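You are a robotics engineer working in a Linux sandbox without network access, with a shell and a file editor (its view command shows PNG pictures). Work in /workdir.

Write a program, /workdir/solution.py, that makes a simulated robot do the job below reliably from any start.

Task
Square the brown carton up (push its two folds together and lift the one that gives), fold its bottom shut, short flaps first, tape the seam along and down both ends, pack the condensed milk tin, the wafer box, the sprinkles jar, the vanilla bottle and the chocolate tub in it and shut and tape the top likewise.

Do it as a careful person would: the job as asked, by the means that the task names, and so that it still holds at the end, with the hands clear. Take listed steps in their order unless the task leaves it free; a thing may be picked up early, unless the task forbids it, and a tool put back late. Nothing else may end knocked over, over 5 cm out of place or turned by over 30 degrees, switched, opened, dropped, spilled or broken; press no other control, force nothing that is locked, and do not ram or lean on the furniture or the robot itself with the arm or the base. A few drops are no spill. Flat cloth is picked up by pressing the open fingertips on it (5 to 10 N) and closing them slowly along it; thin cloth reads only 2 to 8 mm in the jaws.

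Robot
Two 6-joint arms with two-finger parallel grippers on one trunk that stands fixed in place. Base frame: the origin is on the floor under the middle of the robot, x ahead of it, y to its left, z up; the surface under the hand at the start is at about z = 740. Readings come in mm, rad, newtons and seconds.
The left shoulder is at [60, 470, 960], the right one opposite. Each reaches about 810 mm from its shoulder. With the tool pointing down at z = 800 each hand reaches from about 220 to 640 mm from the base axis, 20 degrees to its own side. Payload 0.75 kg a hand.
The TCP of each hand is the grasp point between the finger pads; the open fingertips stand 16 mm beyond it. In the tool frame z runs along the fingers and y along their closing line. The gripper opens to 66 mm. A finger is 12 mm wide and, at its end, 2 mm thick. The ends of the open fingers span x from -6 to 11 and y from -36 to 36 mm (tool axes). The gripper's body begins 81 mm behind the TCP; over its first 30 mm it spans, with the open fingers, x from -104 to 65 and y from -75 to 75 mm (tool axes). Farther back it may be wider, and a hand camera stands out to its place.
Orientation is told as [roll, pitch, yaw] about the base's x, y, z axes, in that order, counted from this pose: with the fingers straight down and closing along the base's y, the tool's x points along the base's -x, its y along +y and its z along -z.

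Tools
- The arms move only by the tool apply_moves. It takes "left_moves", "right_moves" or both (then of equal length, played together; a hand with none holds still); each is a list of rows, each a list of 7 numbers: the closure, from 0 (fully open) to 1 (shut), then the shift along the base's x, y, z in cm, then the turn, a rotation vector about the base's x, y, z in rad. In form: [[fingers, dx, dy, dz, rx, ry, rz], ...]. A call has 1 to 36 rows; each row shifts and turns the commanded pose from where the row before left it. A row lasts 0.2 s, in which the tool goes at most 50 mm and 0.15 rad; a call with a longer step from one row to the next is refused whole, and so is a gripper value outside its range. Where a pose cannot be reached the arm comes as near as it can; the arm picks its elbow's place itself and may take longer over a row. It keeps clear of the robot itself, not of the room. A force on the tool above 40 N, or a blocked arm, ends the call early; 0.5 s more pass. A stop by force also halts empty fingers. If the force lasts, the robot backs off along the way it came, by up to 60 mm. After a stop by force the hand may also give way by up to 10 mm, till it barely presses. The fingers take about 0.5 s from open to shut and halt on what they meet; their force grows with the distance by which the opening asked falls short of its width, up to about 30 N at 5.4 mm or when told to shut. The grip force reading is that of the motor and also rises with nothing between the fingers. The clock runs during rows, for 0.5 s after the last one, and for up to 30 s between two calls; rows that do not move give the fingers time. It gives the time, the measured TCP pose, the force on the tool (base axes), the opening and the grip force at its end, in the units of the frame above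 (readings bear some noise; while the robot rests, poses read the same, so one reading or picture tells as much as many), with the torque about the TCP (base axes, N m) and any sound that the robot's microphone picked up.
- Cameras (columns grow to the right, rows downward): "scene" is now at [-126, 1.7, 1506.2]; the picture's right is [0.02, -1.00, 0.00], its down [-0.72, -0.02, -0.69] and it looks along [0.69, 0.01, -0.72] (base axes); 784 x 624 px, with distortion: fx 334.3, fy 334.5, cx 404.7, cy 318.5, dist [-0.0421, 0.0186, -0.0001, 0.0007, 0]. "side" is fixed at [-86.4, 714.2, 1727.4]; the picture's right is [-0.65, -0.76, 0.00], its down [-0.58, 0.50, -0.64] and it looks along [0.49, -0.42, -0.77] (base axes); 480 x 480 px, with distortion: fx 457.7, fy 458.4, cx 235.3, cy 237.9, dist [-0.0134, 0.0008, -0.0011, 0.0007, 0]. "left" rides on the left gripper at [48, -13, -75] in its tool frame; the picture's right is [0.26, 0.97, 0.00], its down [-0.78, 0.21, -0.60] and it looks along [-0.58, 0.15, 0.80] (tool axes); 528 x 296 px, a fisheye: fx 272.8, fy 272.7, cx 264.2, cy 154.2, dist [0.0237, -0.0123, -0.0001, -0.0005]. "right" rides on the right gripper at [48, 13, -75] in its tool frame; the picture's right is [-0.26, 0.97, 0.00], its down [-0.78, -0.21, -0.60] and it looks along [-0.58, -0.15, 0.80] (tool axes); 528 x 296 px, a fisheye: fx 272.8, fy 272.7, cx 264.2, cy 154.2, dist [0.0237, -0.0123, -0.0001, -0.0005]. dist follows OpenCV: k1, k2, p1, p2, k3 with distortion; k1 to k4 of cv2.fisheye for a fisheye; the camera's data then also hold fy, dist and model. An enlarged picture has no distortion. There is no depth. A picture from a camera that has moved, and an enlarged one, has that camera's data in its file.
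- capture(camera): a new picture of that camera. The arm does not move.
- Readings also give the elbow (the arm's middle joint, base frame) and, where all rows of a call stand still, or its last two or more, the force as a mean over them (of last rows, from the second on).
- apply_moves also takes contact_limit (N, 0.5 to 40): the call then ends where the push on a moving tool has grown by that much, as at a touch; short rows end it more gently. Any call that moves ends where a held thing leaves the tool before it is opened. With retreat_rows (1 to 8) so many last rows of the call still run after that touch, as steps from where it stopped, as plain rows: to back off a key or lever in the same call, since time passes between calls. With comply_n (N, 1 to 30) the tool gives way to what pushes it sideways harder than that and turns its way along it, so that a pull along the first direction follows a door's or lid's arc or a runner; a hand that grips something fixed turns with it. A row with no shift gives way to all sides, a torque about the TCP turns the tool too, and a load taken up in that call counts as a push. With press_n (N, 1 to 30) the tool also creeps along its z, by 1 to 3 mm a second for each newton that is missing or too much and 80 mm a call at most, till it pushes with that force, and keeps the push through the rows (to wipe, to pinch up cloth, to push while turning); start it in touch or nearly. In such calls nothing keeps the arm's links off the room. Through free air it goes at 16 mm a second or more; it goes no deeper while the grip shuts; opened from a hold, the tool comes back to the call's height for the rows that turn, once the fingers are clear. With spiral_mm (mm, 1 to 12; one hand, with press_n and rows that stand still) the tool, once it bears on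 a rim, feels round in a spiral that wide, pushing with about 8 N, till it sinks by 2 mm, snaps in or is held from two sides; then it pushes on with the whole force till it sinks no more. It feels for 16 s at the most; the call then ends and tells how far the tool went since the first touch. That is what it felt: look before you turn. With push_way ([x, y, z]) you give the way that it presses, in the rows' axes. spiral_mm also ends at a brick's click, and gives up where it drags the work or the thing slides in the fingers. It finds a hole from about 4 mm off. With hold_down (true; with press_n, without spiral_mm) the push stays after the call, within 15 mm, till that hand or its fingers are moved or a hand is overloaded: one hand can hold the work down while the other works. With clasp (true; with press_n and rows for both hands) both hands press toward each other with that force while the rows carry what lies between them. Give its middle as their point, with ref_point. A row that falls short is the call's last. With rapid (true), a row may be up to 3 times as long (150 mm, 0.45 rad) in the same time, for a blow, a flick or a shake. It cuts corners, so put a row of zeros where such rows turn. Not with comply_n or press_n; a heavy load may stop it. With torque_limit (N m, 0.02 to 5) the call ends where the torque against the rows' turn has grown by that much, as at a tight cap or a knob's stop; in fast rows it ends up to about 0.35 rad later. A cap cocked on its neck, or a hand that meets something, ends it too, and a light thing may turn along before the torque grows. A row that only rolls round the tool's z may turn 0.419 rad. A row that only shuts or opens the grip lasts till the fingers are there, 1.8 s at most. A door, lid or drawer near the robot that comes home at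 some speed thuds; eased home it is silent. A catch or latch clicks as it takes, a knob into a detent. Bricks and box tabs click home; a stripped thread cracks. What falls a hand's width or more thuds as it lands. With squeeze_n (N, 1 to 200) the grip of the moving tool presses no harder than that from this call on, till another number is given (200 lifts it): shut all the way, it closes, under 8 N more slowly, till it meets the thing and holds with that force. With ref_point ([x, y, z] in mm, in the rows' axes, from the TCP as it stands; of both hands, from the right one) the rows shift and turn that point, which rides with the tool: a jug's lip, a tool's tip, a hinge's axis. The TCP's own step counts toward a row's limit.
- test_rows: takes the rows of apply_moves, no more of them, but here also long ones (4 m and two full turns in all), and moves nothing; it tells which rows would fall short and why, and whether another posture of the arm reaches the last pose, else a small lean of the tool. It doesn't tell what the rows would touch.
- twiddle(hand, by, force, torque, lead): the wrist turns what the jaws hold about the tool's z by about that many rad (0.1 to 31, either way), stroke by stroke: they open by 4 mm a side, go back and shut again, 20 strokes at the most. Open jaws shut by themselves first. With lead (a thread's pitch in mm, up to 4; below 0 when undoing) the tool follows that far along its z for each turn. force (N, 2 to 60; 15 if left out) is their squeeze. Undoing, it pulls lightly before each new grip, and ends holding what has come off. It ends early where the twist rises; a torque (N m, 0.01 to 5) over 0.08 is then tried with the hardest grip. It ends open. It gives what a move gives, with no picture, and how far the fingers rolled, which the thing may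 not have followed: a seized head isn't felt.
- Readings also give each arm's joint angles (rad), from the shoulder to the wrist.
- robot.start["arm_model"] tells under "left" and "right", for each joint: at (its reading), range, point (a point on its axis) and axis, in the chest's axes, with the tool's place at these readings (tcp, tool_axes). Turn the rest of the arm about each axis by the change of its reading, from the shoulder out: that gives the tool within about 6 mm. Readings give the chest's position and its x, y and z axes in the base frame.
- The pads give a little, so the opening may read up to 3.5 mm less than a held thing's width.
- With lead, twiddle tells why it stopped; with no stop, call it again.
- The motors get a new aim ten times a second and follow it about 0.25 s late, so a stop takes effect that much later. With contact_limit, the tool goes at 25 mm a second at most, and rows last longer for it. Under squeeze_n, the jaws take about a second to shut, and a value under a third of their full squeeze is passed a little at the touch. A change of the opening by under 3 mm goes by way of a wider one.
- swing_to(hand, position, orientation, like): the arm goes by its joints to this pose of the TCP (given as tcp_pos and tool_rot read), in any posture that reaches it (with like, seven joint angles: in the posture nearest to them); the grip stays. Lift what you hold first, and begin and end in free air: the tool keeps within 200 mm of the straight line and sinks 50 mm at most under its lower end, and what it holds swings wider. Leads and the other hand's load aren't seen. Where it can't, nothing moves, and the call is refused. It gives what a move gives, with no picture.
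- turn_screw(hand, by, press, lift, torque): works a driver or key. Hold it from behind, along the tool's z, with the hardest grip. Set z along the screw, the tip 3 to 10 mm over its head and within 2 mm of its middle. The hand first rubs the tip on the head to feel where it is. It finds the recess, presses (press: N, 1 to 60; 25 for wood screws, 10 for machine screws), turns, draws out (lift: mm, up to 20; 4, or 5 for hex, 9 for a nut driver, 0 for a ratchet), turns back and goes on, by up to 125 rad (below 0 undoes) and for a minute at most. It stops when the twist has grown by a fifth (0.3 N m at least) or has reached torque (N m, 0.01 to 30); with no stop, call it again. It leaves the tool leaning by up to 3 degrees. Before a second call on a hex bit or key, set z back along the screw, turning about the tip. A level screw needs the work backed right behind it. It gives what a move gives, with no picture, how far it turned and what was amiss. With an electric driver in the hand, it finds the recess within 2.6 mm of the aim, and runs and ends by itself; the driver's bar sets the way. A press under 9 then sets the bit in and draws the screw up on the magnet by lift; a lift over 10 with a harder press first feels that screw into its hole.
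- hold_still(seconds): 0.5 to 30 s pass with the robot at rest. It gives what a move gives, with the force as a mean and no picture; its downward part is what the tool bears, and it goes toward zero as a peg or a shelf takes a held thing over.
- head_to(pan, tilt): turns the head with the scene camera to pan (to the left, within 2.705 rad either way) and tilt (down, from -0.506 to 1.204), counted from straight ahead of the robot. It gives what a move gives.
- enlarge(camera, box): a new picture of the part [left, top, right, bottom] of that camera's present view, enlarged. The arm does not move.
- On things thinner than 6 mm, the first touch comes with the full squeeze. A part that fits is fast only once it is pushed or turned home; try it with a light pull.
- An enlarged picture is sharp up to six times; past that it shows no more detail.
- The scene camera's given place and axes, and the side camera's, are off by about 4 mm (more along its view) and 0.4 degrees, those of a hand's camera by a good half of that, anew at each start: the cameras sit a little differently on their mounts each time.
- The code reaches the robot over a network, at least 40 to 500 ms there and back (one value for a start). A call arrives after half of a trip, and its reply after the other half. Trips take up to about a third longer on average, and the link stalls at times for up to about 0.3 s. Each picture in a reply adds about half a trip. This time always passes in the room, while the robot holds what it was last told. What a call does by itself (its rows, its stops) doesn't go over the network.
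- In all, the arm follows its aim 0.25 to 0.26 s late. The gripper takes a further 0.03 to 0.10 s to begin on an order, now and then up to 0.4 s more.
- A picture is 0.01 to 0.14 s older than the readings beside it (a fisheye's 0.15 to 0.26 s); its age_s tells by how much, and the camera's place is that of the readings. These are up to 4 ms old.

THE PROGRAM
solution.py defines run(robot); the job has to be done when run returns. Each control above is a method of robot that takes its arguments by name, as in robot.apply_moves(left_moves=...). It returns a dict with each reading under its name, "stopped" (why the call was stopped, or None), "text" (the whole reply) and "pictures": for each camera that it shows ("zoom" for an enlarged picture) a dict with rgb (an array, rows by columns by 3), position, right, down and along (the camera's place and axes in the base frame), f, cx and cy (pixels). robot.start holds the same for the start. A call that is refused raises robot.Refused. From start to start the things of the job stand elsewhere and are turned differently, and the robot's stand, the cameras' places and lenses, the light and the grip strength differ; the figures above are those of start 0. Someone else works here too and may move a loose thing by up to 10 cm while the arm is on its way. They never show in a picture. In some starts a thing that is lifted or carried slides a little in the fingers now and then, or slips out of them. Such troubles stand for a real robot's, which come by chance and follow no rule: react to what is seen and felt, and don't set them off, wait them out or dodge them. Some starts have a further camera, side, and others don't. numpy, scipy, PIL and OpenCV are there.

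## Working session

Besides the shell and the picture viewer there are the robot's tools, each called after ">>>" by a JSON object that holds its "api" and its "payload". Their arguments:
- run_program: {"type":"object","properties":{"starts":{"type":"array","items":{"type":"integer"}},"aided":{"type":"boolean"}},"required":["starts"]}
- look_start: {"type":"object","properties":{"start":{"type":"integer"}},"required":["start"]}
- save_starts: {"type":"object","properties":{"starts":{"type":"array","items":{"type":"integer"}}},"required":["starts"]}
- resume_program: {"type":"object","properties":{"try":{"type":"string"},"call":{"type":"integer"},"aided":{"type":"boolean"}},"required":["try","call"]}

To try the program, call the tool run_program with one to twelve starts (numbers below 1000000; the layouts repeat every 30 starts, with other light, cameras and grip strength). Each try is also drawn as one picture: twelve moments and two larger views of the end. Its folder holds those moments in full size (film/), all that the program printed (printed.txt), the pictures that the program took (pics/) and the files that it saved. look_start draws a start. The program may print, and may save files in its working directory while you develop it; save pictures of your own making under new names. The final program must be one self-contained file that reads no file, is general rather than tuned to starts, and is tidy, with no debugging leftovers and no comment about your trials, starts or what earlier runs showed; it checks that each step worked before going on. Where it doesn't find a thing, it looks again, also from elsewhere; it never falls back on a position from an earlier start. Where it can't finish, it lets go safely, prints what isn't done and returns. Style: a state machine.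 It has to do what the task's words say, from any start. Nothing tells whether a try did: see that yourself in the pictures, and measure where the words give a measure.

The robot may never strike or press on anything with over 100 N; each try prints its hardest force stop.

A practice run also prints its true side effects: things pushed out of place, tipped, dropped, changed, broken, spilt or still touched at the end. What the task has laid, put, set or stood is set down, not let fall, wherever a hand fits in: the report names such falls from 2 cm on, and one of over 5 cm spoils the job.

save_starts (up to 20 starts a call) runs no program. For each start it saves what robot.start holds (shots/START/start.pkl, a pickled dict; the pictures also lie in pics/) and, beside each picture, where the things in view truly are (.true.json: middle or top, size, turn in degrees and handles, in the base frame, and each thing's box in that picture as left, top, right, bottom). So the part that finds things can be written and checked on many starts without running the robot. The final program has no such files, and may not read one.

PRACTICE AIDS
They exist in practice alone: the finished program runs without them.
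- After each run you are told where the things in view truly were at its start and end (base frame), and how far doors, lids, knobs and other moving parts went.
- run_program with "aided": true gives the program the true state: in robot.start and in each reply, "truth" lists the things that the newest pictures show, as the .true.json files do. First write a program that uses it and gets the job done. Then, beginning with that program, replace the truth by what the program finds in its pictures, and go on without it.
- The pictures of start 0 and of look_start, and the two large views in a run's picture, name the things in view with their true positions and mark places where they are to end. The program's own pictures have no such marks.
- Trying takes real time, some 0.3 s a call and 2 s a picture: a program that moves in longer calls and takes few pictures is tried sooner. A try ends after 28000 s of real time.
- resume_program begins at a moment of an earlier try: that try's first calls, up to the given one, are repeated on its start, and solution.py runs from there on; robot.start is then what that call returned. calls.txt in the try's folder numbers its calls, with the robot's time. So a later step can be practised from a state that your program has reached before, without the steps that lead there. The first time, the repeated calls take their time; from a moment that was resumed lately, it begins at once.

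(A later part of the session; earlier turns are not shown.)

>>> {"api": "run_program", "payload": {"starts": [120,121,122,123,124,125,126,127,128,129,130,131]}}

```text
start 120: the program ran to its end; ended at 1084 s after 522 calls; force stops 0; side effects: none; picture: runs/083_start120/film.png
truly, at the start (base frame, mm): condensed milk tin middle [359.0, 205.0, 773.0], turned -3.0 degrees; brown carton inside top [444.0, -40.0, 818.0], turned -94.0 degrees; wafer box middle [442.0, 154.0, 780.0], turned 74.0 degrees; sprinkles jar middle [618.0, 144.0, 777.0], turned -4.0 degrees; vanilla bottle middle [548.0, 143.0, 781.0], turned 172.0 degrees; chocolate tub middle [643.0, 233.0, 767.0], turned 63.0 degrees; brown carton left bottom flap middle [405.0, -12.0, 748.0], turned to 0.0 degrees (shut 90.0, open 0.0); brown carton front bottom flap middle [399.0, -37.0, 742.0], turned to 0.0 degrees (shut 90.0, open 0.0); brown carton back bottom flap middle [388.0, -186.0, 751.0], turned to 0.0 degrees (shut 90.0, open 0.0); brown carton right bottom flap middle [390.0, -211.0, 744.0], turned to -0.0 degrees (shut 90.0, open 0.0); brown carton left wall middle [495.0, -19.0, 748.0], turned to 2.0 degrees (shut 90.0, open 0.0); brown carton back wall middle [481.0, -193.0, 751.0], turned to 178.0 degrees (shut 90.0, open 0.0); brown carton right wall middle [479.0, -219.0, 744.0], turned to 2.0 degrees (shut 90.0, open 0.0); brown carton left top flap middle [585.0, -26.0, 748.0], turned to 0.0 degrees (shut 90.0, open 0.0); brown carton front top flap middle [587.0, -51.0, 742.0], turned to 0.0 degrees (shut 90.0, open 0.0); brown carton back top flap middle [575.0, -201.0, 751.0], turned to 0.0 degrees (shut 90.0, open 0.0)
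truly, at the end (base frame, mm): brown carton middle [452.0, -117.0, 797.0], turned -50.0 degrees; condensed milk tin middle [343.0, -171.0, 780.0], turned 113.0 degrees; brown carton inside top [393.0, -167.0, 748.0], turned -50.0 degrees; wafer box middle [397.0, -224.0, 787.0], turned 40.0 degrees; sprinkles jar middle [449.0, -171.0, 785.0], turned -114.0 degrees; vanilla bottle middle [343.0, -112.0, 788.0], turned -57.0 degrees; chocolate tub middle [393.0, -125.0, 774.0], turned -117.0 degrees; push pop tube middle [319.0, -622.0, 777.0], turned -90.0 degrees; push pop lid middle [311.0, -536.0, 749.0], turned -90.0 degrees; avocado cube middle [332.0, 364.0, 756.0], turned -96.0 degrees; crank paddle middle [460.0, 356.0, 800.0], turned 0.0 degrees; push pop tube middle [401.0, -622.0, 777.0], turned -90.0 degrees; push pop lid middle [398.0, -536.0, 749.0], turned -90.0 degrees; avocado wedge middle [332.0, 306.0, 756.0], turned -84.0 degrees; blue tasting dish middle [332.0, 335.0, 744.0], turned -90.0 degrees; plunger middle [330.0, -741.0, 780.0], turned -90.0 degrees
truly, parts that move: brown carton left bottom flap turns from 90 (shut) to 0 (open) degrees: 0 at the start, 0 to 99.7 on the way, 89.7 at the end; brown carton front bottom flap turns from 90 (shut) to 0 (open) degrees: 0 at the start, -3.9 to 90.3 on the way, 90 at the end; brown carton back bottom flap turns from 90 (shut) to 0 (open) degrees: 0 at the start, -9.9 to 90.6 on the way, 90 at the end; brown carton right bottom flap turns from 90 (shut) to 0 (open) degrees: -0 at the start, -0.2 to 99.9 on the way, 89.7 at the end; brown carton left wall turns from 90 (shut) to 0 (open) degrees: 2 at the start, 2 to 94.2 on the way, 87.4 at the end; brown carton back wall turns from 90 (shut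) to 0 (open) degrees: 178 at the start, 85.8 to 178 on the way, 92.6 at the end; brown carton right wall turns from 90 (shut) to 0 (open) degrees: 2 at the start, 2 to 94.2 on the way, 87.4 at the end; brown carton left top flap turns from 90 (shut) to 0 (open) degrees: 0 at the start, -62 to 100.2 on the way, 90 at the end
The carton is packed, shut and taped.

start 121: the program ran to its end; ended at 1212 s after 551 calls; force stops 0; side effects: none; picture: runs/083_start121/film.png
truly, at the start (base frame, mm): brown carton middle [422.0, -45.0, 742.0], turned -80.0 degrees; condensed milk tin middle [437.0, 136.0, 773.0], turned -3.0 degrees; brown carton inside top [373.0, -54.0, 818.0], turned -80.0 degrees; wafer box middle [653.0, 193.0, 780.0], turned -96.0 degrees; sprinkles jar middle [348.0, 119.0, 777.0], turned 158.0 degrees; vanilla bottle middle [570.0, 190.0, 781.0], turned 19.0 degrees; chocolate tub middle [590.0, 112.0, 767.0], turned -88.0 degrees; brown carton left bottom flap middle [329.0, -37.0, 748.0], turned to 0.0 degrees (shut 90.0, open 0.0); brown carton front bottom flap middle [330.0, -62.0, 742.0], turned to 0.0 degrees (shut 90.0, open 0.0); brown carton back bottom flap middle [356.0, -209.0, 751.0], turned to 0.0 degrees (shut 90.0, open 0.0); brown carton left wall middle [417.0, -20.0, 748.0], turned to 2.0 degrees (shut 90.0, open 0.0); brown carton back wall middle [449.0, -193.0, 751.0], turned to 178.0 degrees (shut 90.0, open 0.0); avocado wedge middle [382.0, 306.0, 756.0], turned -84.0 degrees; coil spring middle [473.0, 276.0, 762.0], turned -90.0 degrees; crank paddle middle [510.0, 356.0, 800.0], turned 0.0 degrees; avocado cube middle [382.0, 364.0, 756.0], turned -96.0 degrees
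truly, at the end (base frame, mm): brown carton middle [458.0, -101.0, 797.0], turned -45.0 degrees; condensed milk tin middle [351.0, -161.0, 780.0], turned 151.0 degrees; brown carton inside top [403.0, -155.0, 748.0], turned -45.0 degrees; wafer box middle [414.0, -212.0, 787.0], turned 45.0 degrees; sprinkles jar middle [458.0, -156.0, 785.0], turned 88.0 degrees; vanilla bottle middle [356.0, -111.0, 788.0], turned 78.0 degrees; chocolate tub middle [397.0, -114.0, 774.0], turned -119.0 degrees; push pop tube middle [369.0, -622.0, 777.0], turned -90.0 degrees; push pop lid middle [361.0, -536.0, 749.0], turned -90.0 degrees; avocado cube middle [382.0, 364.0, 756.0], turned -96.0 degrees; avocado wedge middle [382.0, 306.0, 756.0], turned -84.0 degrees; blue tasting dish middle [382.0, 335.0, 744.0], turned -90.0 degrees; plunger middle [380.0, -740.0, 780.0], turned -90.0 degrees; push pop tube middle [451.0, -622.0, 777.0], turned -90.0 degrees; push pop lid middle [448.0, -536.0, 749.0], turned -90.0 degrees; crank paddle middle [510.0, 356.0, 800.0], turned 0.0 degrees
truly, parts that move: brown carton left bottom flap turns from 90 (shut) to 0 (open) degrees: 0 at the start, 0 to 100.7 on the way, 89.7 at the end; brown carton front bottom flap turns from 90 (shut) to 0 (open) degrees: 0 at the start, -3.7 to 90.3 on the way, 90 at the end; brown carton back bottom flap turns from 90 (shut) to 0 (open) degrees: 0 at the start, -9.8 to 90.6 on the way, 90 at the end; brown carton left wall turns from 90 (shut) to 0 (open) degrees: 2 at the start, 2 to 94.4 on the way, 87.4 at the end; brown carton back wall turns from 90 (shut) to 0 (open) degrees: 178 at the start, 85.6 to 178 on the way, 92.6 at the end; brown carton left top flap turns from 90 (shut) to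 0 (open) degrees: 0 at the start, -61.7 to 99.4 on the way, 89.9 at the end; brown carton front top flap turns from 90 (shut) to 0 (open) degrees: 0 at the start, -58.7 to 90.5 on the way, 90.2 at the end; brown carton back top flap turns from 90 (shut) to 0 (open) degrees: 0 at the start, -61.8 to 90.3 on the way, 90.2 at the end
put_gun_back: right hand out of reach, approached as far as the arm can: row 4 (row 4: the arm can't take that pose from this posture; short by 26.0 mm and 0.052 rad)
The carton is packed, shut and taped.

start 122: the program ran to its end; ended at 1137 s after 598 calls; force stops 0; side effects: none; picture: runs/083_start122/film.png
truly, at the start (base frame, mm): brown carton middle [381.0, -77.0, 742.0], turned -119.0 degrees; condensed milk tin middle [355.0, 120.0, 773.0], turned 112.0 degrees; brown carton inside top [338.0, -53.0, 818.0], turned -119.0 degrees; wafer box middle [512.0, 211.0, 780.0], turned 154.0 degrees; sprinkles jar middle [463.0, 132.0, 777.0], turned -156.0 degrees; vanilla bottle middle [530.0, 5.0, 781.0], turned 55.0 degrees; chocolate tub middle [623.0, 128.0, 767.0], turned 0.0 degrees; brown carton left wall middle [393.0, -55.0, 748.0], turned to 2.0 degrees (shut 90.0, open 0.0); brown carton left bottom flap middle [314.0, -12.0, 748.0], turned to 0.0 degrees (shut 90.0, open 0.0); brown carton front bottom flap middle [299.0, -32.0, 742.0], turned to 0.0 degrees (shut 90.0, open 0.0); brown carton back wall middle [309.0, -208.0, 751.0], turned to 178.0 degrees (shut 90.0, open 0.0); brown carton back bottom flap middle [227.0, -163.0, 751.0], turned to 0.0 degrees (shut 90.0, open 0.0); brown carton left top flap middle [472.0, -98.0, 748.0], turned to 0.0 degrees (shut 90.0, open 0.0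); brown carton front top flap middle [463.0, -122.0, 742.0], turned to 0.0 degrees (shut 90.0, open 0.0); brown carton back top flap middle [391.0, -254.0, 751.0], turned to 0.0 degrees (shut 90.0, open 0.0); coil spring middle [373.0, 226.0, 762.0], turned -90.0 degrees
truly, at the end (base frame, mm): brown carton middle [457.0, -109.0, 797.0], turned -47.0 degrees; condensed milk tin middle [349.0, -167.0, 780.0], turned 149.0 degrees; brown carton inside top [401.0, -162.0, 748.0], turned -47.0 degrees; wafer box middle [413.0, -217.0, 787.0], turned -136.0 degrees; sprinkles jar middle [457.0, -163.0, 785.0], turned -172.0 degrees; vanilla bottle middle [354.0, -114.0, 788.0], turned 74.0 degrees; chocolate tub middle [398.0, -120.0, 774.0], turned -57.0 degrees; push pop lid middle [261.0, -586.0, 749.0], turned -90.0 degrees; crank paddle middle [410.0, 306.0, 800.0], turned 0.0 degrees; yellow pudding basin middle [415.0, 460.0, 776.0], turned -90.0 degrees; push pop lid middle [348.0, -586.0, 749.0], turned -90.0 degrees; avocado cube middle [282.0, 314.0, 756.0], turned -96.0 degrees; push pop tube middle [269.0, -672.0, 777.0], turned -90.0 degrees; push pop tube middle [351.0, -672.0, 777.0], turned -90.0 degrees; green tape gun middle [430.0, -455.0, 769.0], turned 8.0 degrees; blue tasting dish middle [282.0, 285.0, 744.0], turned -90.0 degrees
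truly, parts that move: brown carton left wall turns from 90 (shut) to 0 (open) degrees: 2 at the start, 2 to 94 on the way, 87.4 at the end; brown carton left bottom flap turns from 90 (shut) to 0 (open) degrees: 0 at the start, 0 to 100.3 on the way, 89.7 at the end; brown carton front bottom flap turns from 90 (shut) to 0 (open) degrees: 0 at the start, -3.7 to 90.3 on the way, 90 at the end; brown carton back wall turns from 90 (shut) to 0 (open) degrees: 178 at the start, 86 to 178 on the way, 92.6 at the end; brown carton back bottom flap turns from 90 (shut) to 0 (open) degrees: 0 at the start, -10.1 to 90.6 on the way, 90 at the end; brown carton left top flap turns from 90 (shut) to 0 (open) degrees: 0 at the start, -60.7 to 99.4 on the way, 90 at the end; brown carton front top flap turns from 90 (shut) to 0 (open) degrees: 0 at the start, -60.3 to 90.5 on the way, 90.3 at the end; brown carton back top flap turns from 90 (shut) to 0 (open) degrees: 0 at the start, -61.9 to 90.3 on the way, 90.2 at the end
fold_long_flaps: the carton is not as expected
pack: the sprinkles jar is not where it was
The carton is packed, shut and taped.

start 123: the program ran to its end; ended at 1093 s after 546 calls; force stops 0; side effects: none; picture: runs/083_start123/film.png
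truly, at the start (base frame, mm): brown carton middle [413.0, -140.0, 742.0], turned -90.0 degrees; condensed milk tin middle [436.0, 93.0, 773.0], turned 4.0 degrees; brown carton inside top [364.0, -140.0, 818.0], turned -90.0 degrees; wafer box middle [639.0, 84.0, 780.0], turned 81.0 degrees; sprinkles jar middle [338.0, 6.0, 777.0], turned 114.0 degrees; vanilla bottle middle [551.0, 178.0, 781.0], turned 162.0 degrees; chocolate tub middle [529.0, 17.0, 767.0], turned 67.0 degrees; brown carton left bottom flap middle [323.0, -115.0, 748.0], turned to 0.0 degrees (shut 90.0, open 0.0); brown carton front bottom flap middle [319.0, -140.0, 742.0], turned to 0.0 degrees (shut 90.0, open 0.0); coil spring middle [423.0, 176.0, 762.0], turned -90.0 degrees; avocado wedge middle [332.0, 206.0, 756.0], turned -84.0 degrees; brown carton left wall middle [413.0, -115.0, 748.0], turned to 2.0 degrees (shut 90.0, open 0.0); crank paddle middle [460.0, 256.0, 800.0], turned 0.0 degrees; brown carton back bottom flap middle [319.0, -290.0, 751.0], turned to 0.0 degrees (shut 90.0, open 0.0); lock knob middle [477.0, 176.0, 761.0], turned -90.0 degrees; avocado cube middle [332.0, 264.0, 756.0], turned -96.0 degrees
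truly, at the end (base frame, mm): brown carton middle [460.0, -111.0, 797.0], turned -46.0 degrees; condensed milk tin middle [350.0, -174.0, 780.0], turned 160.0 degrees; brown carton inside top [405.0, -165.0, 748.0], turned -46.0 degrees; wafer box middle [417.0, -215.0, 787.0], turned -140.0 degrees; sprinkles jar middle [460.0, -165.0, 785.0], turned 84.0 degrees; vanilla bottle middle [353.0, -111.0, 788.0], turned -2.0 degrees; chocolate tub middle [400.0, -120.0, 774.0], turned 119.0 degrees; push pop lid middle [311.0, -636.0, 749.0], turned -90.0 degrees; yellow pudding basin middle [465.0, 410.0, 776.0], turned -90.0 degrees; avocado cube middle [332.0, 264.0, 756.0], turned -96.0 degrees; push pop lid middle [398.0, -636.0, 749.0], turned -90.0 degrees; green tape gun middle [454.0, -495.0, 769.0], turned 4.0 degrees; push pop tube middle [319.0, -722.0, 777.0], turned -90.0 degrees; crank paddle middle [460.0, 256.0, 800.0], turned 0.0 degrees; push pop tube middle [401.0, -722.0, 777.0], turned -90.0 degrees; blue tasting dish middle [332.0, 235.0, 744.0], turned -90.0 degrees
truly, parts that move: brown carton left bottom flap turns from 90 (shut) to 0 (open) degrees: 0 at the start, 0 to 100.3 on the way, 89.7 at the end; brown carton front bottom flap turns from 90 (shut) to 0 (open) degrees: 0 at the start, -3.9 to 90.4 on the way, 90 at the end; brown carton left wall turns from 90 (shut) to 0 (open) degrees: 2 at the start, 2 to 94 on the way, 87.4 at the end; brown carton back bottom flap turns from 90 (shut) to 0 (open) degrees: 0 at the start, -10.2 to 90.6 on the way, 90 at the end; brown carton back wall turns from 90 (shut) to 0 (open) degrees: 178 at the start, 86 to 178 on the way, 92.6 at the end; brown carton right bottom flap turns from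 90 (shut) to 0 (open) degrees: -0 at the start, -0.3 to 100.4 on the way, 89.7 at the end; brown carton right wall turns from 90 (shut) to 0 (open) degrees: 2 at the start, 2 to 94 on the way, 87.4 at the end; brown carton left top flap turns from 90 (shut) to 0 (open) degrees: 0 at the start, -61.5 to 100.5 on the way, 90 at the end
pack: the chocolate tub is not where it was
The carton is packed, shut and taped.

start 124: the program ran to its end; ended at 1112 s after 601 calls; force stops 2, the hardest at 40 N; side effects: none; picture: runs/083_start124/film.png
truly, at the start (base frame, mm): condensed milk tin middle [616.0, 27.0, 773.0], turned -166.0 degrees; brown carton inside top [396.0, -139.0, 818.0], turned -83.0 degrees; wafer box middle [464.0, 30.0, 780.0], turned -160.0 degrees; sprinkles jar middle [337.0, 57.0, 777.0], turned 23.0 degrees; vanilla bottle middle [476.0, 100.0, 781.0], turned -160.0 degrees; chocolate tub middle [603.0, 128.0, 767.0], turned -123.0 degrees; brown carton left bottom flap middle [353.0, -119.0, 748.0], turned to 0.0 degrees (shut 90.0, open 0.0); yellow pudding basin middle [465.0, 410.0, 776.0], turned -90.0 degrees; brown carton front bottom flap middle [352.0, -144.0, 742.0], turned to 0.0 degrees (shut 90.0, open 0.0); brown carton left wall middle [442.0, -108.0, 748.0], turned to 2.0 degrees (shut 90.0, open 0.0); brown carton back bottom flap middle [371.0, -293.0, 751.0], turned to 0.0 degrees (shut 90.0, open 0.0); brown carton right bottom flap middle [378.0, -318.0, 744.0], turned to -0.0 degrees (shut 90.0, open 0.0); brown carton back wall middle [464.0, -281.0, 751.0], turned to 178.0 degrees (shut 90.0, open 0.0); brown carton left top flap middle [531.0, -96.0, 748.0], turned to 0.0 degrees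 (shut 90.0, open 0.0); brown carton right wall middle [468.0, -306.0, 744.0], turned to 2.0 degrees (shut 90.0, open 0.0); brown carton front top flap middle [538.0, -121.0, 742.0], turned to 0.0 degrees (shut 90.0, open 0.0)
truly, at the end (base frame, mm): brown carton middle [458.0, -107.0, 797.0], turned -45.0 degrees; condensed milk tin middle [349.0, -171.0, 780.0], turned 20.0 degrees; brown carton inside top [403.0, -161.0, 748.0], turned -45.0 degrees; wafer box middle [418.0, -216.0, 787.0], turned 35.0 degrees; sprinkles jar middle [456.0, -164.0, 785.0], turned 22.0 degrees; vanilla bottle middle [351.0, -111.0, 788.0], turned -25.0 degrees; chocolate tub middle [398.0, -118.0, 774.0], turned -179.0 degrees; push pop lid middle [311.0, -636.0, 749.0], turned -90.0 degrees; green tape gun middle [431.0, -484.0, 769.0], turned 8.0 degrees; yellow pudding basin middle [465.0, 410.0, 776.0], turned -90.0 degrees; avocado cube middle [332.0, 264.0, 756.0], turned -96.0 degrees; push pop lid middle [398.0, -636.0, 749.0], turned -90.0 degrees; push pop tube middle [319.0, -722.0, 777.0], turned -90.0 degrees; crank paddle middle [460.0, 256.0, 800.0], turned 0.0 degrees; push pop tube middle [401.0, -722.0, 777.0], turned -90.0 degrees; blue tasting dish middle [332.0, 235.0, 744.0], turned -90.0 degrees
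truly, parts that move: brown carton left bottom flap turns from 90 (shut) to 0 (open) degrees: 0 at the start, 0 to 100 on the way, 89.7 at the end; brown carton front bottom flap turns from 90 (shut) to 0 (open) degrees: 0 at the start, -3.9 to 90.3 on the way, 90 at the end; brown carton left wall turns from 90 (shut) to 0 (open) degrees: 2 at the start, 2 to 94.3 on the way, 87.4 at the end; brown carton back bottom flap turns from 90 (shut) to 0 (open) degrees: 0 at the start, -9.4 to 90.6 on the way, 90 at the end; brown carton right bottom flap turns from 90 (shut) to 0 (open) degrees: -0 at the start, -0.3 to 99.7 on the way, 89.7 at the end; brown carton back wall turns from 90 (shut) to 0 (open) degrees: 178 at the start, 85.7 to 178 on the way, 92.6 at the end; brown carton left top flap turns from 90 (shut) to 0 (open) degrees: 0 at the start, -61.9 to 99.9 on the way, 90 at the end; brown carton right wall turns from 90 (shut) to 0 (open) degrees: 2 at the start, 2 to 94.3 on the way, 87.4 at the end
pack: stopped in row 5 (left hand): the arm was blocked; the commanded pose is now the measured one
pack: stopped in row 3 (left hand): the force on the tool passed its limit at 40 N (the readings are from after the stop); the commanded pose is now the measured one
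pack: stopped in row 3 (left hand): the force on the tool passed its limit at 40 N (the readings are from after the stop); the commanded pose is now the measured one
The carton is packed, shut and taped.

start 125: the program ran to its end; ended at 1150 s after 622 calls; force stops 0; side effects: none; picture: runs/083_start125/film.png
truly, at the start (base frame, mm): brown carton middle [410.0, -136.0, 742.0], turned -95.0 degrees; condensed milk tin middle [325.0, 78.0, 773.0], turned 58.0 degrees; brown carton inside top [360.0, -132.0, 818.0], turned -95.0 degrees; wafer box middle [528.0, 45.0, 780.0], turned 49.0 degrees; sprinkles jar middle [619.0, 125.0, 777.0], turned -88.0 degrees; vanilla bottle middle [428.0, 112.0, 781.0], turned -23.0 degrees; chocolate tub middle [539.0, 144.0, 767.0], turned -91.0 degrees; brown carton back bottom flap middle [303.0, -277.0, 751.0], turned to 0.0 degrees (shut 90.0, open 0.0); brown carton back wall middle [397.0, -285.0, 751.0], turned to 178.0 degrees (shut 90.0, open 0.0); brown carton front bottom flap middle [316.0, -128.0, 742.0], turned to 0.0 degrees (shut 90.0, open 0.0); brown carton left bottom flap middle [322.0, -103.0, 748.0], turned to 0.0 degrees (shut 90.0, open 0.0); brown carton left wall middle [412.0, -111.0, 748.0], turned to 2.0 degrees (shut 90.0, open 0.0); brown carton back top flap middle [490.0, -293.0, 751.0], turned to 0.0 degrees (shut 90.0, open 0.0); brown carton front top flap middle [503.0, -144.0, 742.0], turned to 0.0 degrees (shut 90.0, open 0.0); brown carton left top flap middle [501.0, -119.0, 748.0], turned to 0.0 degrees (shut 90.0, open 0.0); yellow pudding basin middle [465.0, 410.0, 776.0], turned -90.0 degrees
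truly, at the end (base frame, mm): brown carton middle [460.0, -127.0, 797.0], turned -50.0 degrees; condensed milk tin middle [347.0, -184.0, 780.0], turned -126.0 degrees; brown carton inside top [402.0, -177.0, 748.0], turned -50.0 degrees; wafer box middle [412.0, -233.0, 787.0], turned 41.0 degrees; sprinkles jar middle [459.0, -184.0, 785.0], turned -116.0 degrees; vanilla bottle middle [352.0, -126.0, 788.0], turned -156.0 degrees; chocolate tub middle [399.0, -137.0, 774.0], turned 70.0 degrees; push pop lid middle [311.0, -636.0, 749.0], turned -90.0 degrees; yellow pudding basin middle [465.0, 410.0, 776.0], turned -90.0 degrees; avocado cube middle [332.0, 264.0, 756.0], turned -96.0 degrees; push pop lid middle [398.0, -636.0, 749.0], turned -90.0 degrees; push pop tube middle [319.0, -722.0, 777.0], turned -90.0 degrees; green tape gun middle [454.0, -482.0, 769.0], turned 10.0 degrees; crank paddle middle [460.0, 256.0, 800.0], turned 0.0 degrees; push pop tube middle [401.0, -722.0, 777.0], turned -90.0 degrees; blue tasting dish middle [332.0, 235.0, 744.0], turned -90.0 degrees
truly, parts that move: brown carton back bottom flap turns from 90 (shut) to 0 (open) degrees: 0 at the start, -9.7 to 90.3 on the way, 90 at the end; brown carton back wall turns from 90 (shut) to 0 (open) degrees: 178 at the start, 86.7 to 178 on the way, 92.6 at the end; brown carton front bottom flap turns from 90 (shut) to 0 (open) degrees: 0 at the start, -4 to 90.3 on the way, 90 at the end; brown carton left bottom flap turns from 90 (shut) to 0 (open) degrees: 0 at the start, 0 to 98.7 on the way, 89.7 at the end; brown carton left wall turns from 90 (shut) to 0 (open) degrees: 2 at the start, 2 to 93.3 on the way, 87.4 at the end; brown carton back top flap turns from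 90 (shut) to 0 (open) degrees: 0 at the start, -61.2 to 90.3 on the way, 90.2 at the end; brown carton front top flap turns from 90 (shut) to 0 (open) degrees: 0 at the start, -60.1 to 90.6 on the way, 90.3 at the end; brown carton left top flap turns from 90 (shut) to 0 (open) degrees: 0 at the start, -61.1 to 100.6 on the way, 90 at the end
tape: right hand out of reach, approached as far as the arm can: row 3 (row 3: the arm can't take that pose from this posture; short by 42.0 mm and 0.07 rad)
The carton is packed, shut and taped.

start 126: the program ran to its end; ended at 1036 s after 489 calls; force stops 0; side effects: none; picture: runs/083_start126/film.png
truly, at the start (base frame, mm): brown carton middle [431.0, -29.0, 742.0], turned -65.0 degrees; condensed milk tin middle [310.0, 193.0, 773.0], turned -19.0 degrees; brown carton inside top [387.0, -50.0, 818.0], turned -65.0 degrees; wafer box middle [616.0, 140.0, 780.0], turned -22.0 degrees; sprinkles jar middle [483.0, 154.0, 777.0], turned -62.0 degrees; vanilla bottle middle [669.0, 213.0, 781.0], turned 45.0 degrees; chocolate tub middle [551.0, 238.0, 767.0], turned -114.0 degrees; brown carton left bottom flap middle [339.0, -45.0, 748.0], turned to 0.0 degrees (shut 90.0, open 0.0); brown carton front bottom flap middle [347.0, -69.0, 742.0], turned to 0.0 degrees (shut 90.0, open 0.0); coil spring middle [423.0, 276.0, 762.0], turned -90.0 degrees; avocado wedge middle [332.0, 306.0, 756.0], turned -84.0 degrees; brown carton back bottom flap middle [411.0, -205.0, 751.0], turned to 0.0 degrees (shut 90.0, open 0.0); crank paddle middle [460.0, 356.0, 800.0], turned 0.0 degrees; lock knob middle [477.0, 276.0, 761.0], turned -90.0 degrees; brown carton left wall middle [421.0, -6.0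, 748.0], turned to 2.0 degrees (shut 90.0, open 0.0); blue tasting dish middle [332.0, 335.0, 744.0], turned -90.0 degrees
truly, at the end (base frame, mm): brown carton middle [451.0, -65.0, 797.0], turned -46.0 degrees; condensed milk tin middle [340.0, -130.0, 780.0], turned 104.0 degrees; brown carton inside top [396.0, -118.0, 748.0], turned -46.0 degrees; wafer box middle [405.0, -176.0, 787.0], turned -139.0 degrees; sprinkles jar middle [450.0, -120.0, 785.0], turned -150.0 degrees; vanilla bottle middle [349.0, -70.0, 788.0], turned 84.0 degrees; chocolate tub middle [396.0, -76.0, 774.0], turned 169.0 degrees; push pop tube middle [319.0, -622.0, 777.0], turned -90.0 degrees; push pop lid middle [311.0, -536.0, 749.0], turned -90.0 degrees; avocado cube middle [332.0, 364.0, 756.0], turned -96.0 degrees; push pop tube middle [401.0, -622.0, 777.0], turned -90.0 degrees; crank paddle middle [460.0, 356.0, 800.0], turned 0.0 degrees; push pop lid middle [398.0, -536.0, 749.0], turned -90.0 degrees; avocado wedge middle [332.0, 306.0, 756.0], turned -84.0 degrees; blue tasting dish middle [332.0, 335.0, 744.0], turned -90.0 degrees; plunger middle [330.0, -741.0, 780.0], turned -90.0 degrees
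truly, parts that move: brown carton left bottom flap turns from 90 (shut) to 0 (open) degrees: 0 at the start, 0 to 100 on the way, 89.7 at the end; brown carton front bottom flap turns from 90 (shut) to 0 (open) degrees: 0 at the start, -3.8 to 90.3 on the way, 90 at the end; brown carton back bottom flap turns from 90 (shut) to 0 (open) degrees: 0 at the start, -9.7 to 90.6 on the way, 90 at the end; brown carton left wall turns from 90 (shut) to 0 (open) degrees: 2 at the start, 2 to 93.9 on the way, 87.4 at the end; brown carton left top flap turns from 90 (shut) to 0 (open) degrees: 0 at the start, -62.2 to 100.4 on the way, 90 at the end; brown carton front top flap turns from 90 (shut) to 0 (open) degrees: 0 at the start, -60 to 90.6 on the way, 90.3 at the end; brown carton back top flap turns from 90 (shut) to 0 (open) degrees: 0 at the start, -61.3 to 90.3 on the way, 90.2 at the end; brown carton back wall turns from 90 (shut) to 0 (open) degrees: 178 at the start, 86.1 to 178 on the way, 92.6 at the end
The carton is packed, shut and taped.

start 127: the program ran to its end; ended at 955 s after 493 calls; force stops 0; side effects: none; picture: runs/083_start127/film.png
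truly, at the start (base frame, mm): brown carton middle [433.0, -59.0, 742.0], turned -84.0 degrees; condensed milk tin middle [519.0, 123.0, 773.0], turned 105.0 degrees; brown carton inside top [384.0, -64.0, 818.0], turned -84.0 degrees; wafer box middle [693.0, 228.0, 780.0], turned -158.0 degrees; sprinkles jar middle [655.0, 116.0, 777.0], turned -99.0 degrees; vanilla bottle middle [369.0, 152.0, 781.0], turned 160.0 degrees; chocolate tub middle [541.0, 204.0, 767.0], turned 15.0 degrees; brown carton back bottom flap middle [356.0, -218.0, 751.0], turned to 0.0 degrees (shut 90.0, open 0.0); brown carton front bottom flap middle [340.0, -69.0, 742.0], turned to 0.0 degrees (shut 90.0, open 0.0); brown carton left bottom flap middle [341.0, -43.0, 748.0], turned to 0.0 degrees (shut 90.0, open 0.0); brown carton right bottom flap middle [362.0, -242.0, 744.0], turned to -0.0 degrees (shut 90.0, open 0.0); brown carton back wall middle [449.0, -208.0, 751.0], turned to 178.0 degrees (shut 90.0, open 0.0); brown carton left wall middle [430.0, -34.0, 748.0], turned to 2.0 degrees (shut 90.0, open 0.0); coil spring middle [423.0, 276.0, 762.0], turned -90.0 degrees; avocado wedge middle [332.0, 306.0, 756.0], turned -84.0 degrees; brown carton back top flap middle [542.0, -197.0, 751.0], turned to 0.0 degrees (shut 90.0, open 0.0)
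truly, at the end (base frame, mm): brown carton middle [461.0, -86.0, 797.0], turned -47.0 degrees; condensed milk tin middle [352.0, -142.0, 780.0], turned -63.0 degrees; brown carton inside top [405.0, -138.0, 748.0], turned -47.0 degrees; wafer box middle [414.0, -191.0, 787.0], turned 32.0 degrees; sprinkles jar middle [460.0, -139.0, 785.0], turned 159.0 degrees; vanilla bottle middle [357.0, -87.0, 788.0], turned -112.0 degrees; chocolate tub middle [402.0, -95.0, 774.0], turned -77.0 degrees; push pop tube middle [319.0, -622.0, 777.0], turned -90.0 degrees; push pop lid middle [311.0, -536.0, 749.0], turned -90.0 degrees; avocado cube middle [332.0, 364.0, 756.0], turned -96.0 degrees; crank paddle middle [460.0, 356.0, 800.0], turned 0.0 degrees; push pop tube middle [401.0, -622.0, 777.0], turned -90.0 degrees; push pop lid middle [398.0, -536.0, 749.0], turned -90.0 degrees; avocado wedge middle [332.0, 306.0, 756.0], turned -84.0 degrees; plunger middle [330.0, -741.0, 780.0], turned -90.0 degrees; blue tasting dish middle [332.0, 335.0, 744.0], turned -90.0 degrees
truly, parts that move: brown carton back bottom flap turns from 90 (shut) to 0 (open) degrees: 0 at the start, -9.3 to 90.4 on the way, 90 at the end; brown carton front bottom flap turns from 90 (shut) to 0 (open) degrees: 0 at the start, -4 to 90.3 on the way, 90 at the end; brown carton left bottom flap turns from 90 (shut) to 0 (open) degrees: 0 at the start, 0 to 99.2 on the way, 89.7 at the end; brown carton right bottom flap turns from 90 (shut) to 0 (open) degrees: -0 at the start, -0.6 to 99.1 on the way, 89.7 at the end; brown carton back wall turns from 90 (shut) to 0 (open) degrees: 178 at the start, 86.2 to 178 on the way, 92.6 at the end; brown carton left wall turns from 90 (shut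) to 0 (open) degrees: 2 at the start, 2 to 93.8 on the way, 87.4 at the end; brown carton back top flap turns from 90 (shut) to 0 (open) degrees: 0 at the start, -60.5 to 90.3 on the way, 90.2 at the end; brown carton left top flap turns from 90 (shut) to 0 (open) degrees: 0 at the start, -61.4 to 100.2 on the way, 90 at the end
The carton is packed, shut and taped.

start 128: the program ran to its end; ended at 2427 s after 949 calls; force stops 0; side effects: none; picture: runs/083_start128/film.png
truly, at the start (base frame, mm): condensed milk tin middle [304.0, 96.0, 773.0], turned -144.0 degrees; brown carton inside top [388.0, -107.0, 818.0], turned -96.0 degrees; wafer box middle [575.0, 195.0, 780.0], turned 0.0 degrees; sprinkles jar middle [483.0, 151.0, 777.0], turned -40.0 degrees; vanilla bottle middle [411.0, 142.0, 781.0], turned 134.0 degrees; chocolate tub middle [557.0, 86.0, 767.0], turned -101.0 degrees; brown carton left bottom flap middle [351.0, -78.0, 748.0], turned to 0.0 degrees (shut 90.0, open 0.0); brown carton front bottom flap middle [344.0, -102.0, 742.0], turned to 0.0 degrees (shut 90.0, open 0.0); brown carton back bottom flap middle [329.0, -251.0, 751.0], turned to 0.0 degrees (shut 90.0, open 0.0); brown carton left wall middle [440.0, -87.0, 748.0], turned to 2.0 degrees (shut 90.0, open 0.0); brown carton right bottom flap middle [330.0, -277.0, 744.0], turned to -0.0 degrees (shut 90.0, open 0.0); brown carton back wall middle [422.0, -261.0, 751.0], turned to 178.0 degrees (shut 90.0, open 0.0); brown carton right wall middle [419.0, -287.0, 744.0], turned to 2.0 degrees (shut 90.0, open 0.0); brown carton left top flap middle [530.0, -97.0, 748.0], turned to 0.0 degrees (shut 90.0, open 0.0); brown carton front top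 flap middle [531.0, -122.0, 742.0], turned to 0.0 degrees (shut 90.0, open 0.0); brown carton back top flap middle [515.0, -271.0, 751.0], turned to 0.0 degrees (shut 90.0, open 0.0)
truly, at the end (base frame, mm): brown carton middle [457.0, -120.0, 797.0], turned -49.0 degrees; condensed milk tin middle [346.0, -177.0, 780.0], turned -13.0 degrees; brown carton inside top [400.0, -171.0, 748.0], turned -49.0 degrees; wafer box middle [411.0, -228.0, 787.0], turned 52.0 degrees; sprinkles jar middle [458.0, -178.0, 785.0], turned -4.0 degrees; vanilla bottle middle [354.0, -123.0, 788.0], turned 86.0 degrees; chocolate tub middle [282.0, -61.0, 767.0], turned -38.0 degrees; push pop lid middle [261.0, -586.0, 749.0], turned -90.0 degrees; crank paddle middle [410.0, 306.0, 800.0], turned 0.0 degrees; yellow pudding basin middle [415.0, 460.0, 776.0], turned -90.0 degrees; avocado cube middle [282.0, 314.0, 756.0], turned -96.0 degrees; push pop tube middle [269.0, -672.0, 777.0], turned -90.0 degrees; push pop lid middle [348.0, -586.0, 749.0], turned -90.0 degrees; brown carton back top flap middle [321.0, -249.0, 871.0], turned to -61.8 degrees (shut 90.0, open 0.0); push pop tube middle [351.0, -672.0, 777.0], turned -90.0 degrees; blue tasting dish middle [282.0, 285.0, 744.0], turned -90.0 degrees
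truly, parts that move: brown carton left bottom flap turns from 90 (shut) to 0 (open) degrees: 0 at the start, 0 to 99.4 on the way, 89.8 at the end; brown carton front bottom flap turns from 90 (shut) to 0 (open) degrees: 0 at the start, -4 to 90.3 on the way, 90.1 at the end; brown carton back bottom flap turns from 90 (shut) to 0 (open) degrees: 0 at the start, -10.4 to 90.5 on the way, 90.1 at the end; brown carton left wall turns from 90 (shut) to 0 (open) degrees: 2 at the start, 2 to 93.6 on the way, 87.4 at the end; brown carton right bottom flap turns from 90 (shut) to 0 (open) degrees: -0 at the start, -0 to 99.5 on the way, 89.8 at the end; brown carton back wall turns from 90 (shut) to 0 (open) degrees: 178 at the start, 86.4 to 178 on the way, 92.6 at the end; brown carton right wall turns from 90 (shut) to 0 (open) degrees: 2 at the start, 2 to 93.6 on the way, 87.4 at the end; brown carton left top flap turns from 90 (shut) to 0 (open) degrees: 0 at the start, -59.8 to 0 on the way, -59.7 at the end
pack: the chocolate tub is not where it was
pack: the chocolate tub is not where it was
Not done: pack the chocolate tub; fold its top shut; tape its top.

start 129: the program ran to its end; ended at 945 s after 519 calls; force stops 0; side effects: none; picture: runs/083_start129/film.png
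truly, at the start (base frame, mm): brown carton middle [329.0, -107.0, 742.0], turned -65.0 degrees; condensed milk tin middle [337.0, 67.0, 773.0], turned -89.0 degrees; brown carton inside top [285.0, -128.0, 818.0], turned -65.0 degrees; wafer box middle [623.0, 146.0, 780.0], turned 142.0 degrees; sprinkles jar middle [282.0, 166.0, 777.0], turned 23.0 degrees; vanilla bottle middle [399.0, 113.0, 781.0], turned -99.0 degrees; chocolate tub middle [501.0, 75.0, 767.0], turned 143.0 degrees; yellow pudding basin middle [415.0, 460.0, 776.0], turned -90.0 degrees; brown carton left bottom flap middle [237.0, -123.0, 748.0], turned to 0.0 degrees (shut 90.0, open 0.0); brown carton back bottom flap middle [309.0, -283.0, 751.0], turned to 0.0 degrees (shut 90.0, open 0.0); brown carton left wall middle [319.0, -84.0, 748.0], turned to 2.0 degrees (shut 90.0, open 0.0); brown carton back wall middle [393.0, -243.0, 751.0], turned to 178.0 degrees (shut 90.0, open 0.0); brown carton front bottom flap middle [245.0, -147.0, 742.0], turned to 0.0 degrees (shut 90.0, open 0.0); brown carton right bottom flap middle [323.0, -304.0, 744.0], turned to -0.0 degrees (shut 90.0, open 0.0); brown carton right wall middle [404.0, -266.0, 744.0], turned to 2.0 degrees (shut 90.0, open 0.0); brown carton left top flap middle [400.0, -46.0, 748.0], turned to 0.0 degrees (shut 90.0, open 0.0)
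truly, at the end (base frame, mm): brown carton middle [460.0, -106.0, 797.0], turned -45.0 degrees; condensed milk tin middle [355.0, -170.0, 780.0], turned 121.0 degrees; brown carton inside top [406.0, -161.0, 748.0], turned -45.0 degrees; wafer box middle [420.0, -212.0, 787.0], turned 45.0 degrees; sprinkles jar middle [461.0, -160.0, 785.0], turned 123.0 degrees; vanilla bottle middle [355.0, -111.0, 788.0], turned -164.0 degrees; chocolate tub middle [402.0, -119.0, 774.0], turned -97.0 degrees; push pop lid middle [261.0, -586.0, 749.0], turned -90.0 degrees; crank paddle middle [410.0, 306.0, 800.0], turned 0.0 degrees; yellow pudding basin middle [415.0, 460.0, 776.0], turned -90.0 degrees; avocado cube middle [282.0, 314.0, 756.0], turned -96.0 degrees; push pop lid middle [348.0, -586.0, 749.0], turned -90.0 degrees; push pop tube middle [269.0, -672.0, 777.0], turned -90.0 degrees; push pop tube middle [351.0, -672.0, 777.0], turned -90.0 degrees; green tape gun middle [418.0, -451.0, 769.0], turned 6.0 degrees; blue tasting dish middle [282.0, 285.0, 744.0], turned -90.0 degrees
truly, parts that move: brown carton left bottom flap turns from 90 (shut) to 0 (open) degrees: 0 at the start, 0 to 99.1 on the way, 89.7 at the end; brown carton back bottom flap turns from 90 (shut) to 0 (open) degrees: 0 at the start, -9 to 90.5 on the way, 90 at the end; brown carton left wall turns from 90 (shut) to 0 (open) degrees: 2 at the start, 2 to 94.4 on the way, 87.4 at the end; brown carton back wall turns from 90 (shut) to 0 (open) degrees: 178 at the start, 85.6 to 178 on the way, 92.6 at the end; brown carton front bottom flap turns from 90 (shut) to 0 (open) degrees: 0 at the start, -3.8 to 90.3 on the way, 90 at the end; brown carton right bottom flap turns from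 90 (shut) to 0 (open) degrees: -0 at the start, -0 to 99.5 on the way, 89.7 at the end; brown carton right wall turns from 90 (shut) to 0 (open) degrees: 2 at the start, 2 to 94.4 on the way, 87.4 at the end; brown carton left top flap turns from 90 (shut) to 0 (open) degrees: 0 at the start, -61.4 to 99.9 on the way, 90 at the end
The carton is packed, shut and taped.

start 130: the program ran to its end; ended at 976 s after 485 calls; force stops 0; side effects: none; picture: runs/083_start130/film.png
truly, at the start (base frame, mm): condensed milk tin middle [347.0, 182.0, 773.0], turned 112.0 degrees; brown carton inside top [428.0, -63.0, 818.0], turned -90.0 degrees; wafer box middle [526.0, 117.0, 780.0], turned -93.0 degrees; sprinkles jar middle [360.0, 93.0, 777.0], turned 31.0 degrees; vanilla bottle middle [671.0, 182.0, 781.0], turned -154.0 degrees; chocolate tub middle [576.0, 226.0, 767.0], turned 60.0 degrees; brown carton back bottom flap middle [384.0, -212.0, 751.0], turned to 0.0 degrees (shut 90.0, open 0.0); brown carton front bottom flap middle [384.0, -63.0, 742.0], turned to 0.0 degrees (shut 90.0, open 0.0); brown carton left bottom flap middle [388.0, -37.0, 748.0], turned to 0.0 degrees (shut 90.0, open 0.0); brown carton right bottom flap middle [387.0, -238.0, 744.0], turned to -0.0 degrees (shut 90.0, open 0.0); brown carton back wall middle [477.0, -213.0, 751.0], turned to 178.0 degrees (shut 90.0, open 0.0); brown carton left wall middle [478.0, -38.0, 748.0], turned to 2.0 degrees (shut 90.0, open 0.0); coil spring middle [423.0, 276.0, 762.0], turned -90.0 degrees; avocado wedge middle [332.0, 306.0, 756.0], turned -84.0 degrees; brown carton left top flap middle [568.0, -38.0, 748.0], turned to 0.0 degrees (shut 90.0, open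 0.0); brown carton back top flap middle [571.0, -213.0, 751.0], turned to 0.0 degrees (shut 90.0, open 0.0)
truly, at the end (base frame, mm): brown carton middle [453.0, -91.0, 797.0], turned -48.0 degrees; condensed milk tin middle [342.0, -147.0, 780.0], turned -131.0 degrees; brown carton inside top [396.0, -141.0, 748.0], turned -48.0 degrees; wafer box middle [403.0, -196.0, 787.0], turned -144.0 degrees; sprinkles jar middle [449.0, -147.0, 785.0], turned 12.0 degrees; vanilla bottle middle [347.0, -89.0, 788.0], turned 152.0 degrees; chocolate tub middle [395.0, -100.0, 774.0], turned -23.0 degrees; push pop tube middle [319.0, -622.0, 777.0], turned -90.0 degrees; push pop lid middle [311.0, -536.0, 749.0], turned -90.0 degrees; avocado cube middle [332.0, 364.0, 756.0], turned -96.0 degrees; crank paddle middle [460.0, 356.0, 800.0], turned 0.0 degrees; push pop tube middle [401.0, -622.0, 777.0], turned -90.0 degrees; push pop lid middle [398.0, -536.0, 749.0], turned -90.0 degrees; avocado wedge middle [332.0, 306.0, 756.0], turned -84.0 degrees; blue tasting dish middle [332.0, 335.0, 744.0], turned -90.0 degrees; plunger middle [330.0, -741.0, 780.0], turned -90.0 degrees
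truly, parts that move: brown carton back bottom flap turns from 90 (shut) to 0 (open) degrees: 0 at the start, -9.8 to 90.5 on the way, 90 at the end; brown carton front bottom flap turns from 90 (shut) to 0 (open) degrees: 0 at the start, -3.8 to 90.3 on the way, 90 at the end; brown carton left bottom flap turns from 90 (shut) to 0 (open) degrees: 0 at the start, 0 to 100.1 on the way, 89.7 at the end; brown carton right bottom flap turns from 90 (shut) to 0 (open) degrees: -0 at the start, -0.4 to 99.7 on the way, 89.7 at the end; brown carton back wall turns from 90 (shut) to 0 (open) degrees: 178 at the start, 86 to 178 on the way, 92.6 at the end; brown carton left wall turns from 90 (shut) to 0 (open) degrees: 2 at the start, 2 to 94 on the way, 87.4 at the end; brown carton left top flap turns from 90 (shut) to 0 (open) degrees: 0 at the start, -62.7 to 100.6 on the way, 90 at the end; brown carton back top flap turns from 90 (shut) to 0 (open) degrees: 0 at the start, -60.2 to 90.3 on the way, 90.2 at the end
The carton is packed, shut and taped.

start 131: the program ran to its end; ended at 1202 s after 490 calls; force stops 0; side effects: none; picture: runs/083_start131/film.png
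truly, at the start (base frame, mm): brown carton middle [400.0, -90.0, 742.0], turned -90.0 degrees; condensed milk tin middle [292.0, 112.0, 773.0], turned -81.0 degrees; brown carton inside top [350.0, -90.0, 818.0], turned -90.0 degrees; wafer box middle [597.0, 111.0, 780.0], turned 174.0 degrees; sprinkles jar middle [511.0, 80.0, 777.0], turned -172.0 degrees; vanilla bottle middle [431.0, 137.0, 781.0], turned -118.0 degrees; chocolate tub middle [588.0, 171.0, 767.0], turned -94.0 degrees; coil spring middle [373.0, 226.0, 762.0], turned -90.0 degrees; crank paddle middle [410.0, 306.0, 800.0], turned 0.0 degrees; lock knob middle [427.0, 226.0, 761.0], turned -90.0 degrees; brown carton left bottom flap middle [310.0, -65.0, 748.0], turned to 0.0 degrees (shut 90.0, open 0.0); brown carton front bottom flap middle [306.0, -90.0, 742.0], turned to 0.0 degrees (shut 90.0, open 0.0); brown carton left wall middle [400.0, -65.0, 748.0], turned to 2.0 degrees (shut 90.0, open 0.0); oak peg board middle [400.0, 278.0, 757.0], turned -90.0 degrees; avocado wedge middle [282.0, 256.0, 756.0], turned -84.0 degrees; brown carton back bottom flap middle [306.0, -240.0, 751.0], turned to 0.0 degrees (shut 90.0, open 0.0)
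truly, at the end (base frame, mm): brown carton middle [459.0, -112.0, 797.0], turned -47.0 degrees; condensed milk tin middle [347.0, -174.0, 780.0], turned 72.0 degrees; brown carton inside top [403.0, -164.0, 748.0], turned -47.0 degrees; wafer box middle [416.0, -220.0, 787.0], turned 43.0 degrees; sprinkles jar middle [458.0, -167.0, 785.0], turned -54.0 degrees; vanilla bottle middle [355.0, -116.0, 788.0], turned -165.0 degrees; chocolate tub middle [400.0, -122.0, 774.0], turned -71.0 degrees; push pop lid middle [261.0, -586.0, 749.0], turned -90.0 degrees; crank paddle middle [410.0, 306.0, 800.0], turned 0.0 degrees; yellow pudding basin middle [415.0, 460.0, 776.0], turned -90.0 degrees; push pop lid middle [348.0, -586.0, 749.0], turned -90.0 degrees; avocado cube middle [282.0, 314.0, 756.0], turned -96.0 degrees; push pop tube middle [269.0, -672.0, 777.0], turned -90.0 degrees; push pop tube middle [351.0, -672.0, 777.0], turned -90.0 degrees; green tape gun middle [433.0, -458.0, 769.0], turned 10.0 degrees; blue tasting dish middle [282.0, 285.0, 744.0], turned -90.0 degrees
truly, parts that move: brown carton left bottom flap turns from 90 (shut) to 0 (open) degrees: 0 at the start, 0 to 100.2 on the way, 89.7 at the end; brown carton front bottom flap turns from 90 (shut) to 0 (open) degrees: 0 at the start, -3.6 to 90.3 on the way, 90 at the end; brown carton left wall turns from 90 (shut) to 0 (open) degrees: 2 at the start, 2 to 93.3 on the way, 87.4 at the end; brown carton back bottom flap turns from 90 (shut) to 0 (open) degrees: 0 at the start, -10.9 to 90.6 on the way, 90 at the end; brown carton back wall turns from 90 (shut) to 0 (open) degrees: 178 at the start, 86.7 to 178 on the way, 92.6 at the end; brown carton right bottom flap turns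 from 90 (shut) to 0 (open) degrees: -0 at the start, -0 to 100.5 on the way, 89.7 at the end; brown carton left top flap turns from 90 (shut) to 0 (open) degrees: 0 at the start, -61.6 to 100.6 on the way, 90 at the end; brown carton right wall turns from 90 (shut) to 0 (open) degrees: 2 at the start, 2 to 93.3 on the way, 87.4 at the end
fold_long_flaps: the carton is not as expected
The carton is packed, shut and taped.
```

```bash
cd /workdir; cp solution.py v/final83.py; ls runs/083_start120/pics/*.png | xargs -n1 basename | tr '\n' ' ' | sed 's/.png//g'; ls runs/083_start120/film; cat runs/083_start120/pics/$(ls runs/083_start120/pics | grep zoom.json | tail -1) | head -c 700; cat dev/m.py
```

```text
000_left 000_right 000_scene 000_side 007_scene 011_left 014_left 018_left 021_left 025_left 028_left 032_left 035_left 041_right 044_right 048_right 051_right 055_right 058_right 062_right 065_right 068_zoom 069_zoom 070_zoom 071_zoom 072_zoom 074_zoom 075_zoom 079_left 085_left 094_zoom 095_zoom 096_zoom 100_zoom 106_zoom 110_zoom 115_zoom 119_zoom 128_zoom 133_zoom 141_zoom 146_zoom 149_zoom 156_zoom 161_zoom 164_zoom 165_zoom 171_right 177_right 178_zoom 184_left 185_zoom 213_right 214_zoom 215_zoom 219_right 234_zoom 241_zoom 246_zoom 249_zoom 250_zoom 253_right 258_right 266_right 269_zoom 270_zoom 273_left 278_left 287_zoom 288_zoom 291_right 296_right 304_right 308_zoom 309_zoom 314_left 319_left 328_zoom 329_zoom 332_right 337_right 344_right 348_zoom 349_zoom 352_left 357_left 365_zoom 366_zoom 370_right 375_right 383_right 386_zoom 387_zoom 391_left 396_left 404_zoom 405_zoom 409_right 414_right 421_right 424_zoom 428_zoom 434_zoom 440_zoom 443_zoom 450_zoom 454_zoom 460_zoom 461_zoom 466_right 473_right 474_zoom 479_left 480_zoom 505_right 506_zoom 507_zoom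 516_zoom 523_zoom 524_zoom 529_right 535_right 536_zoom 540_left 541_zoom 567_right 568_zoom 569_zoom 573_right 00_0s.png
01_39s.png
02_71s.png
03_129s.png
04_186s.png
05_263s.png
06_330s.png
07_465s.png
08_648s.png
09_853s.png
10_958s.png
11_1084s.png
{"position": [-130.8, -0.1, 1499.0], "right": [-0.0007, -1.0, 0.0], "down": [-0.7839, 0.0005, -0.6209], "along": [0.6209, -0.0004, -0.7839], "f": 1868.2, "cx": 21.3, "cy": 266.7, "age_s": 0.038}#!/usr/bin/env python3
# usage: m.py cols width files...  -> v/a.jpg
import sys,numpy as np,cv2,os
cols=int(sys.argv[1]);W=int(sys.argv[2]);fs=sys.argv[3:]
ims=[]
for f in fs:
    im=cv2.imread(f)
    if im is None: print('missing',f); continue
    im=cv2.resize(im,(W,int(im.shape[0]*W/im.shape[1])),interpolation=cv2.INTER_AREA if W<im.shape[1] else cv2.INTER_CUBIC)
    lab=os.path.basename(f)[:-4]
    if len({os.path.dirname(g) for g in fs})>1: lab=os.path.basename(os.path.dirname(f)).split('start')[-1]+' '+lab
    cv2.putText(im,lab,(4,14),0,.5,(0,0,0),3);cv2.putText(im,lab,(4,14),0,.5,(0,255,255),1)
    ims.append(im)
rows=[]
for i in range(0,len(ims),cols):
    r=ims[i:i+cols];H=max(x.shape[0] for x in r)
    row=np.zeros((H,W*cols,3),np.uint8)
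    for j,x in enumerate(r): row[:x.shape[0],j*W:(j+1)*W]=x
    rows.append(row)
cv2.imwrite(os.environ.get('O','/workdir/v/a.jpg'),np.vstack(rows),[1,90])
```

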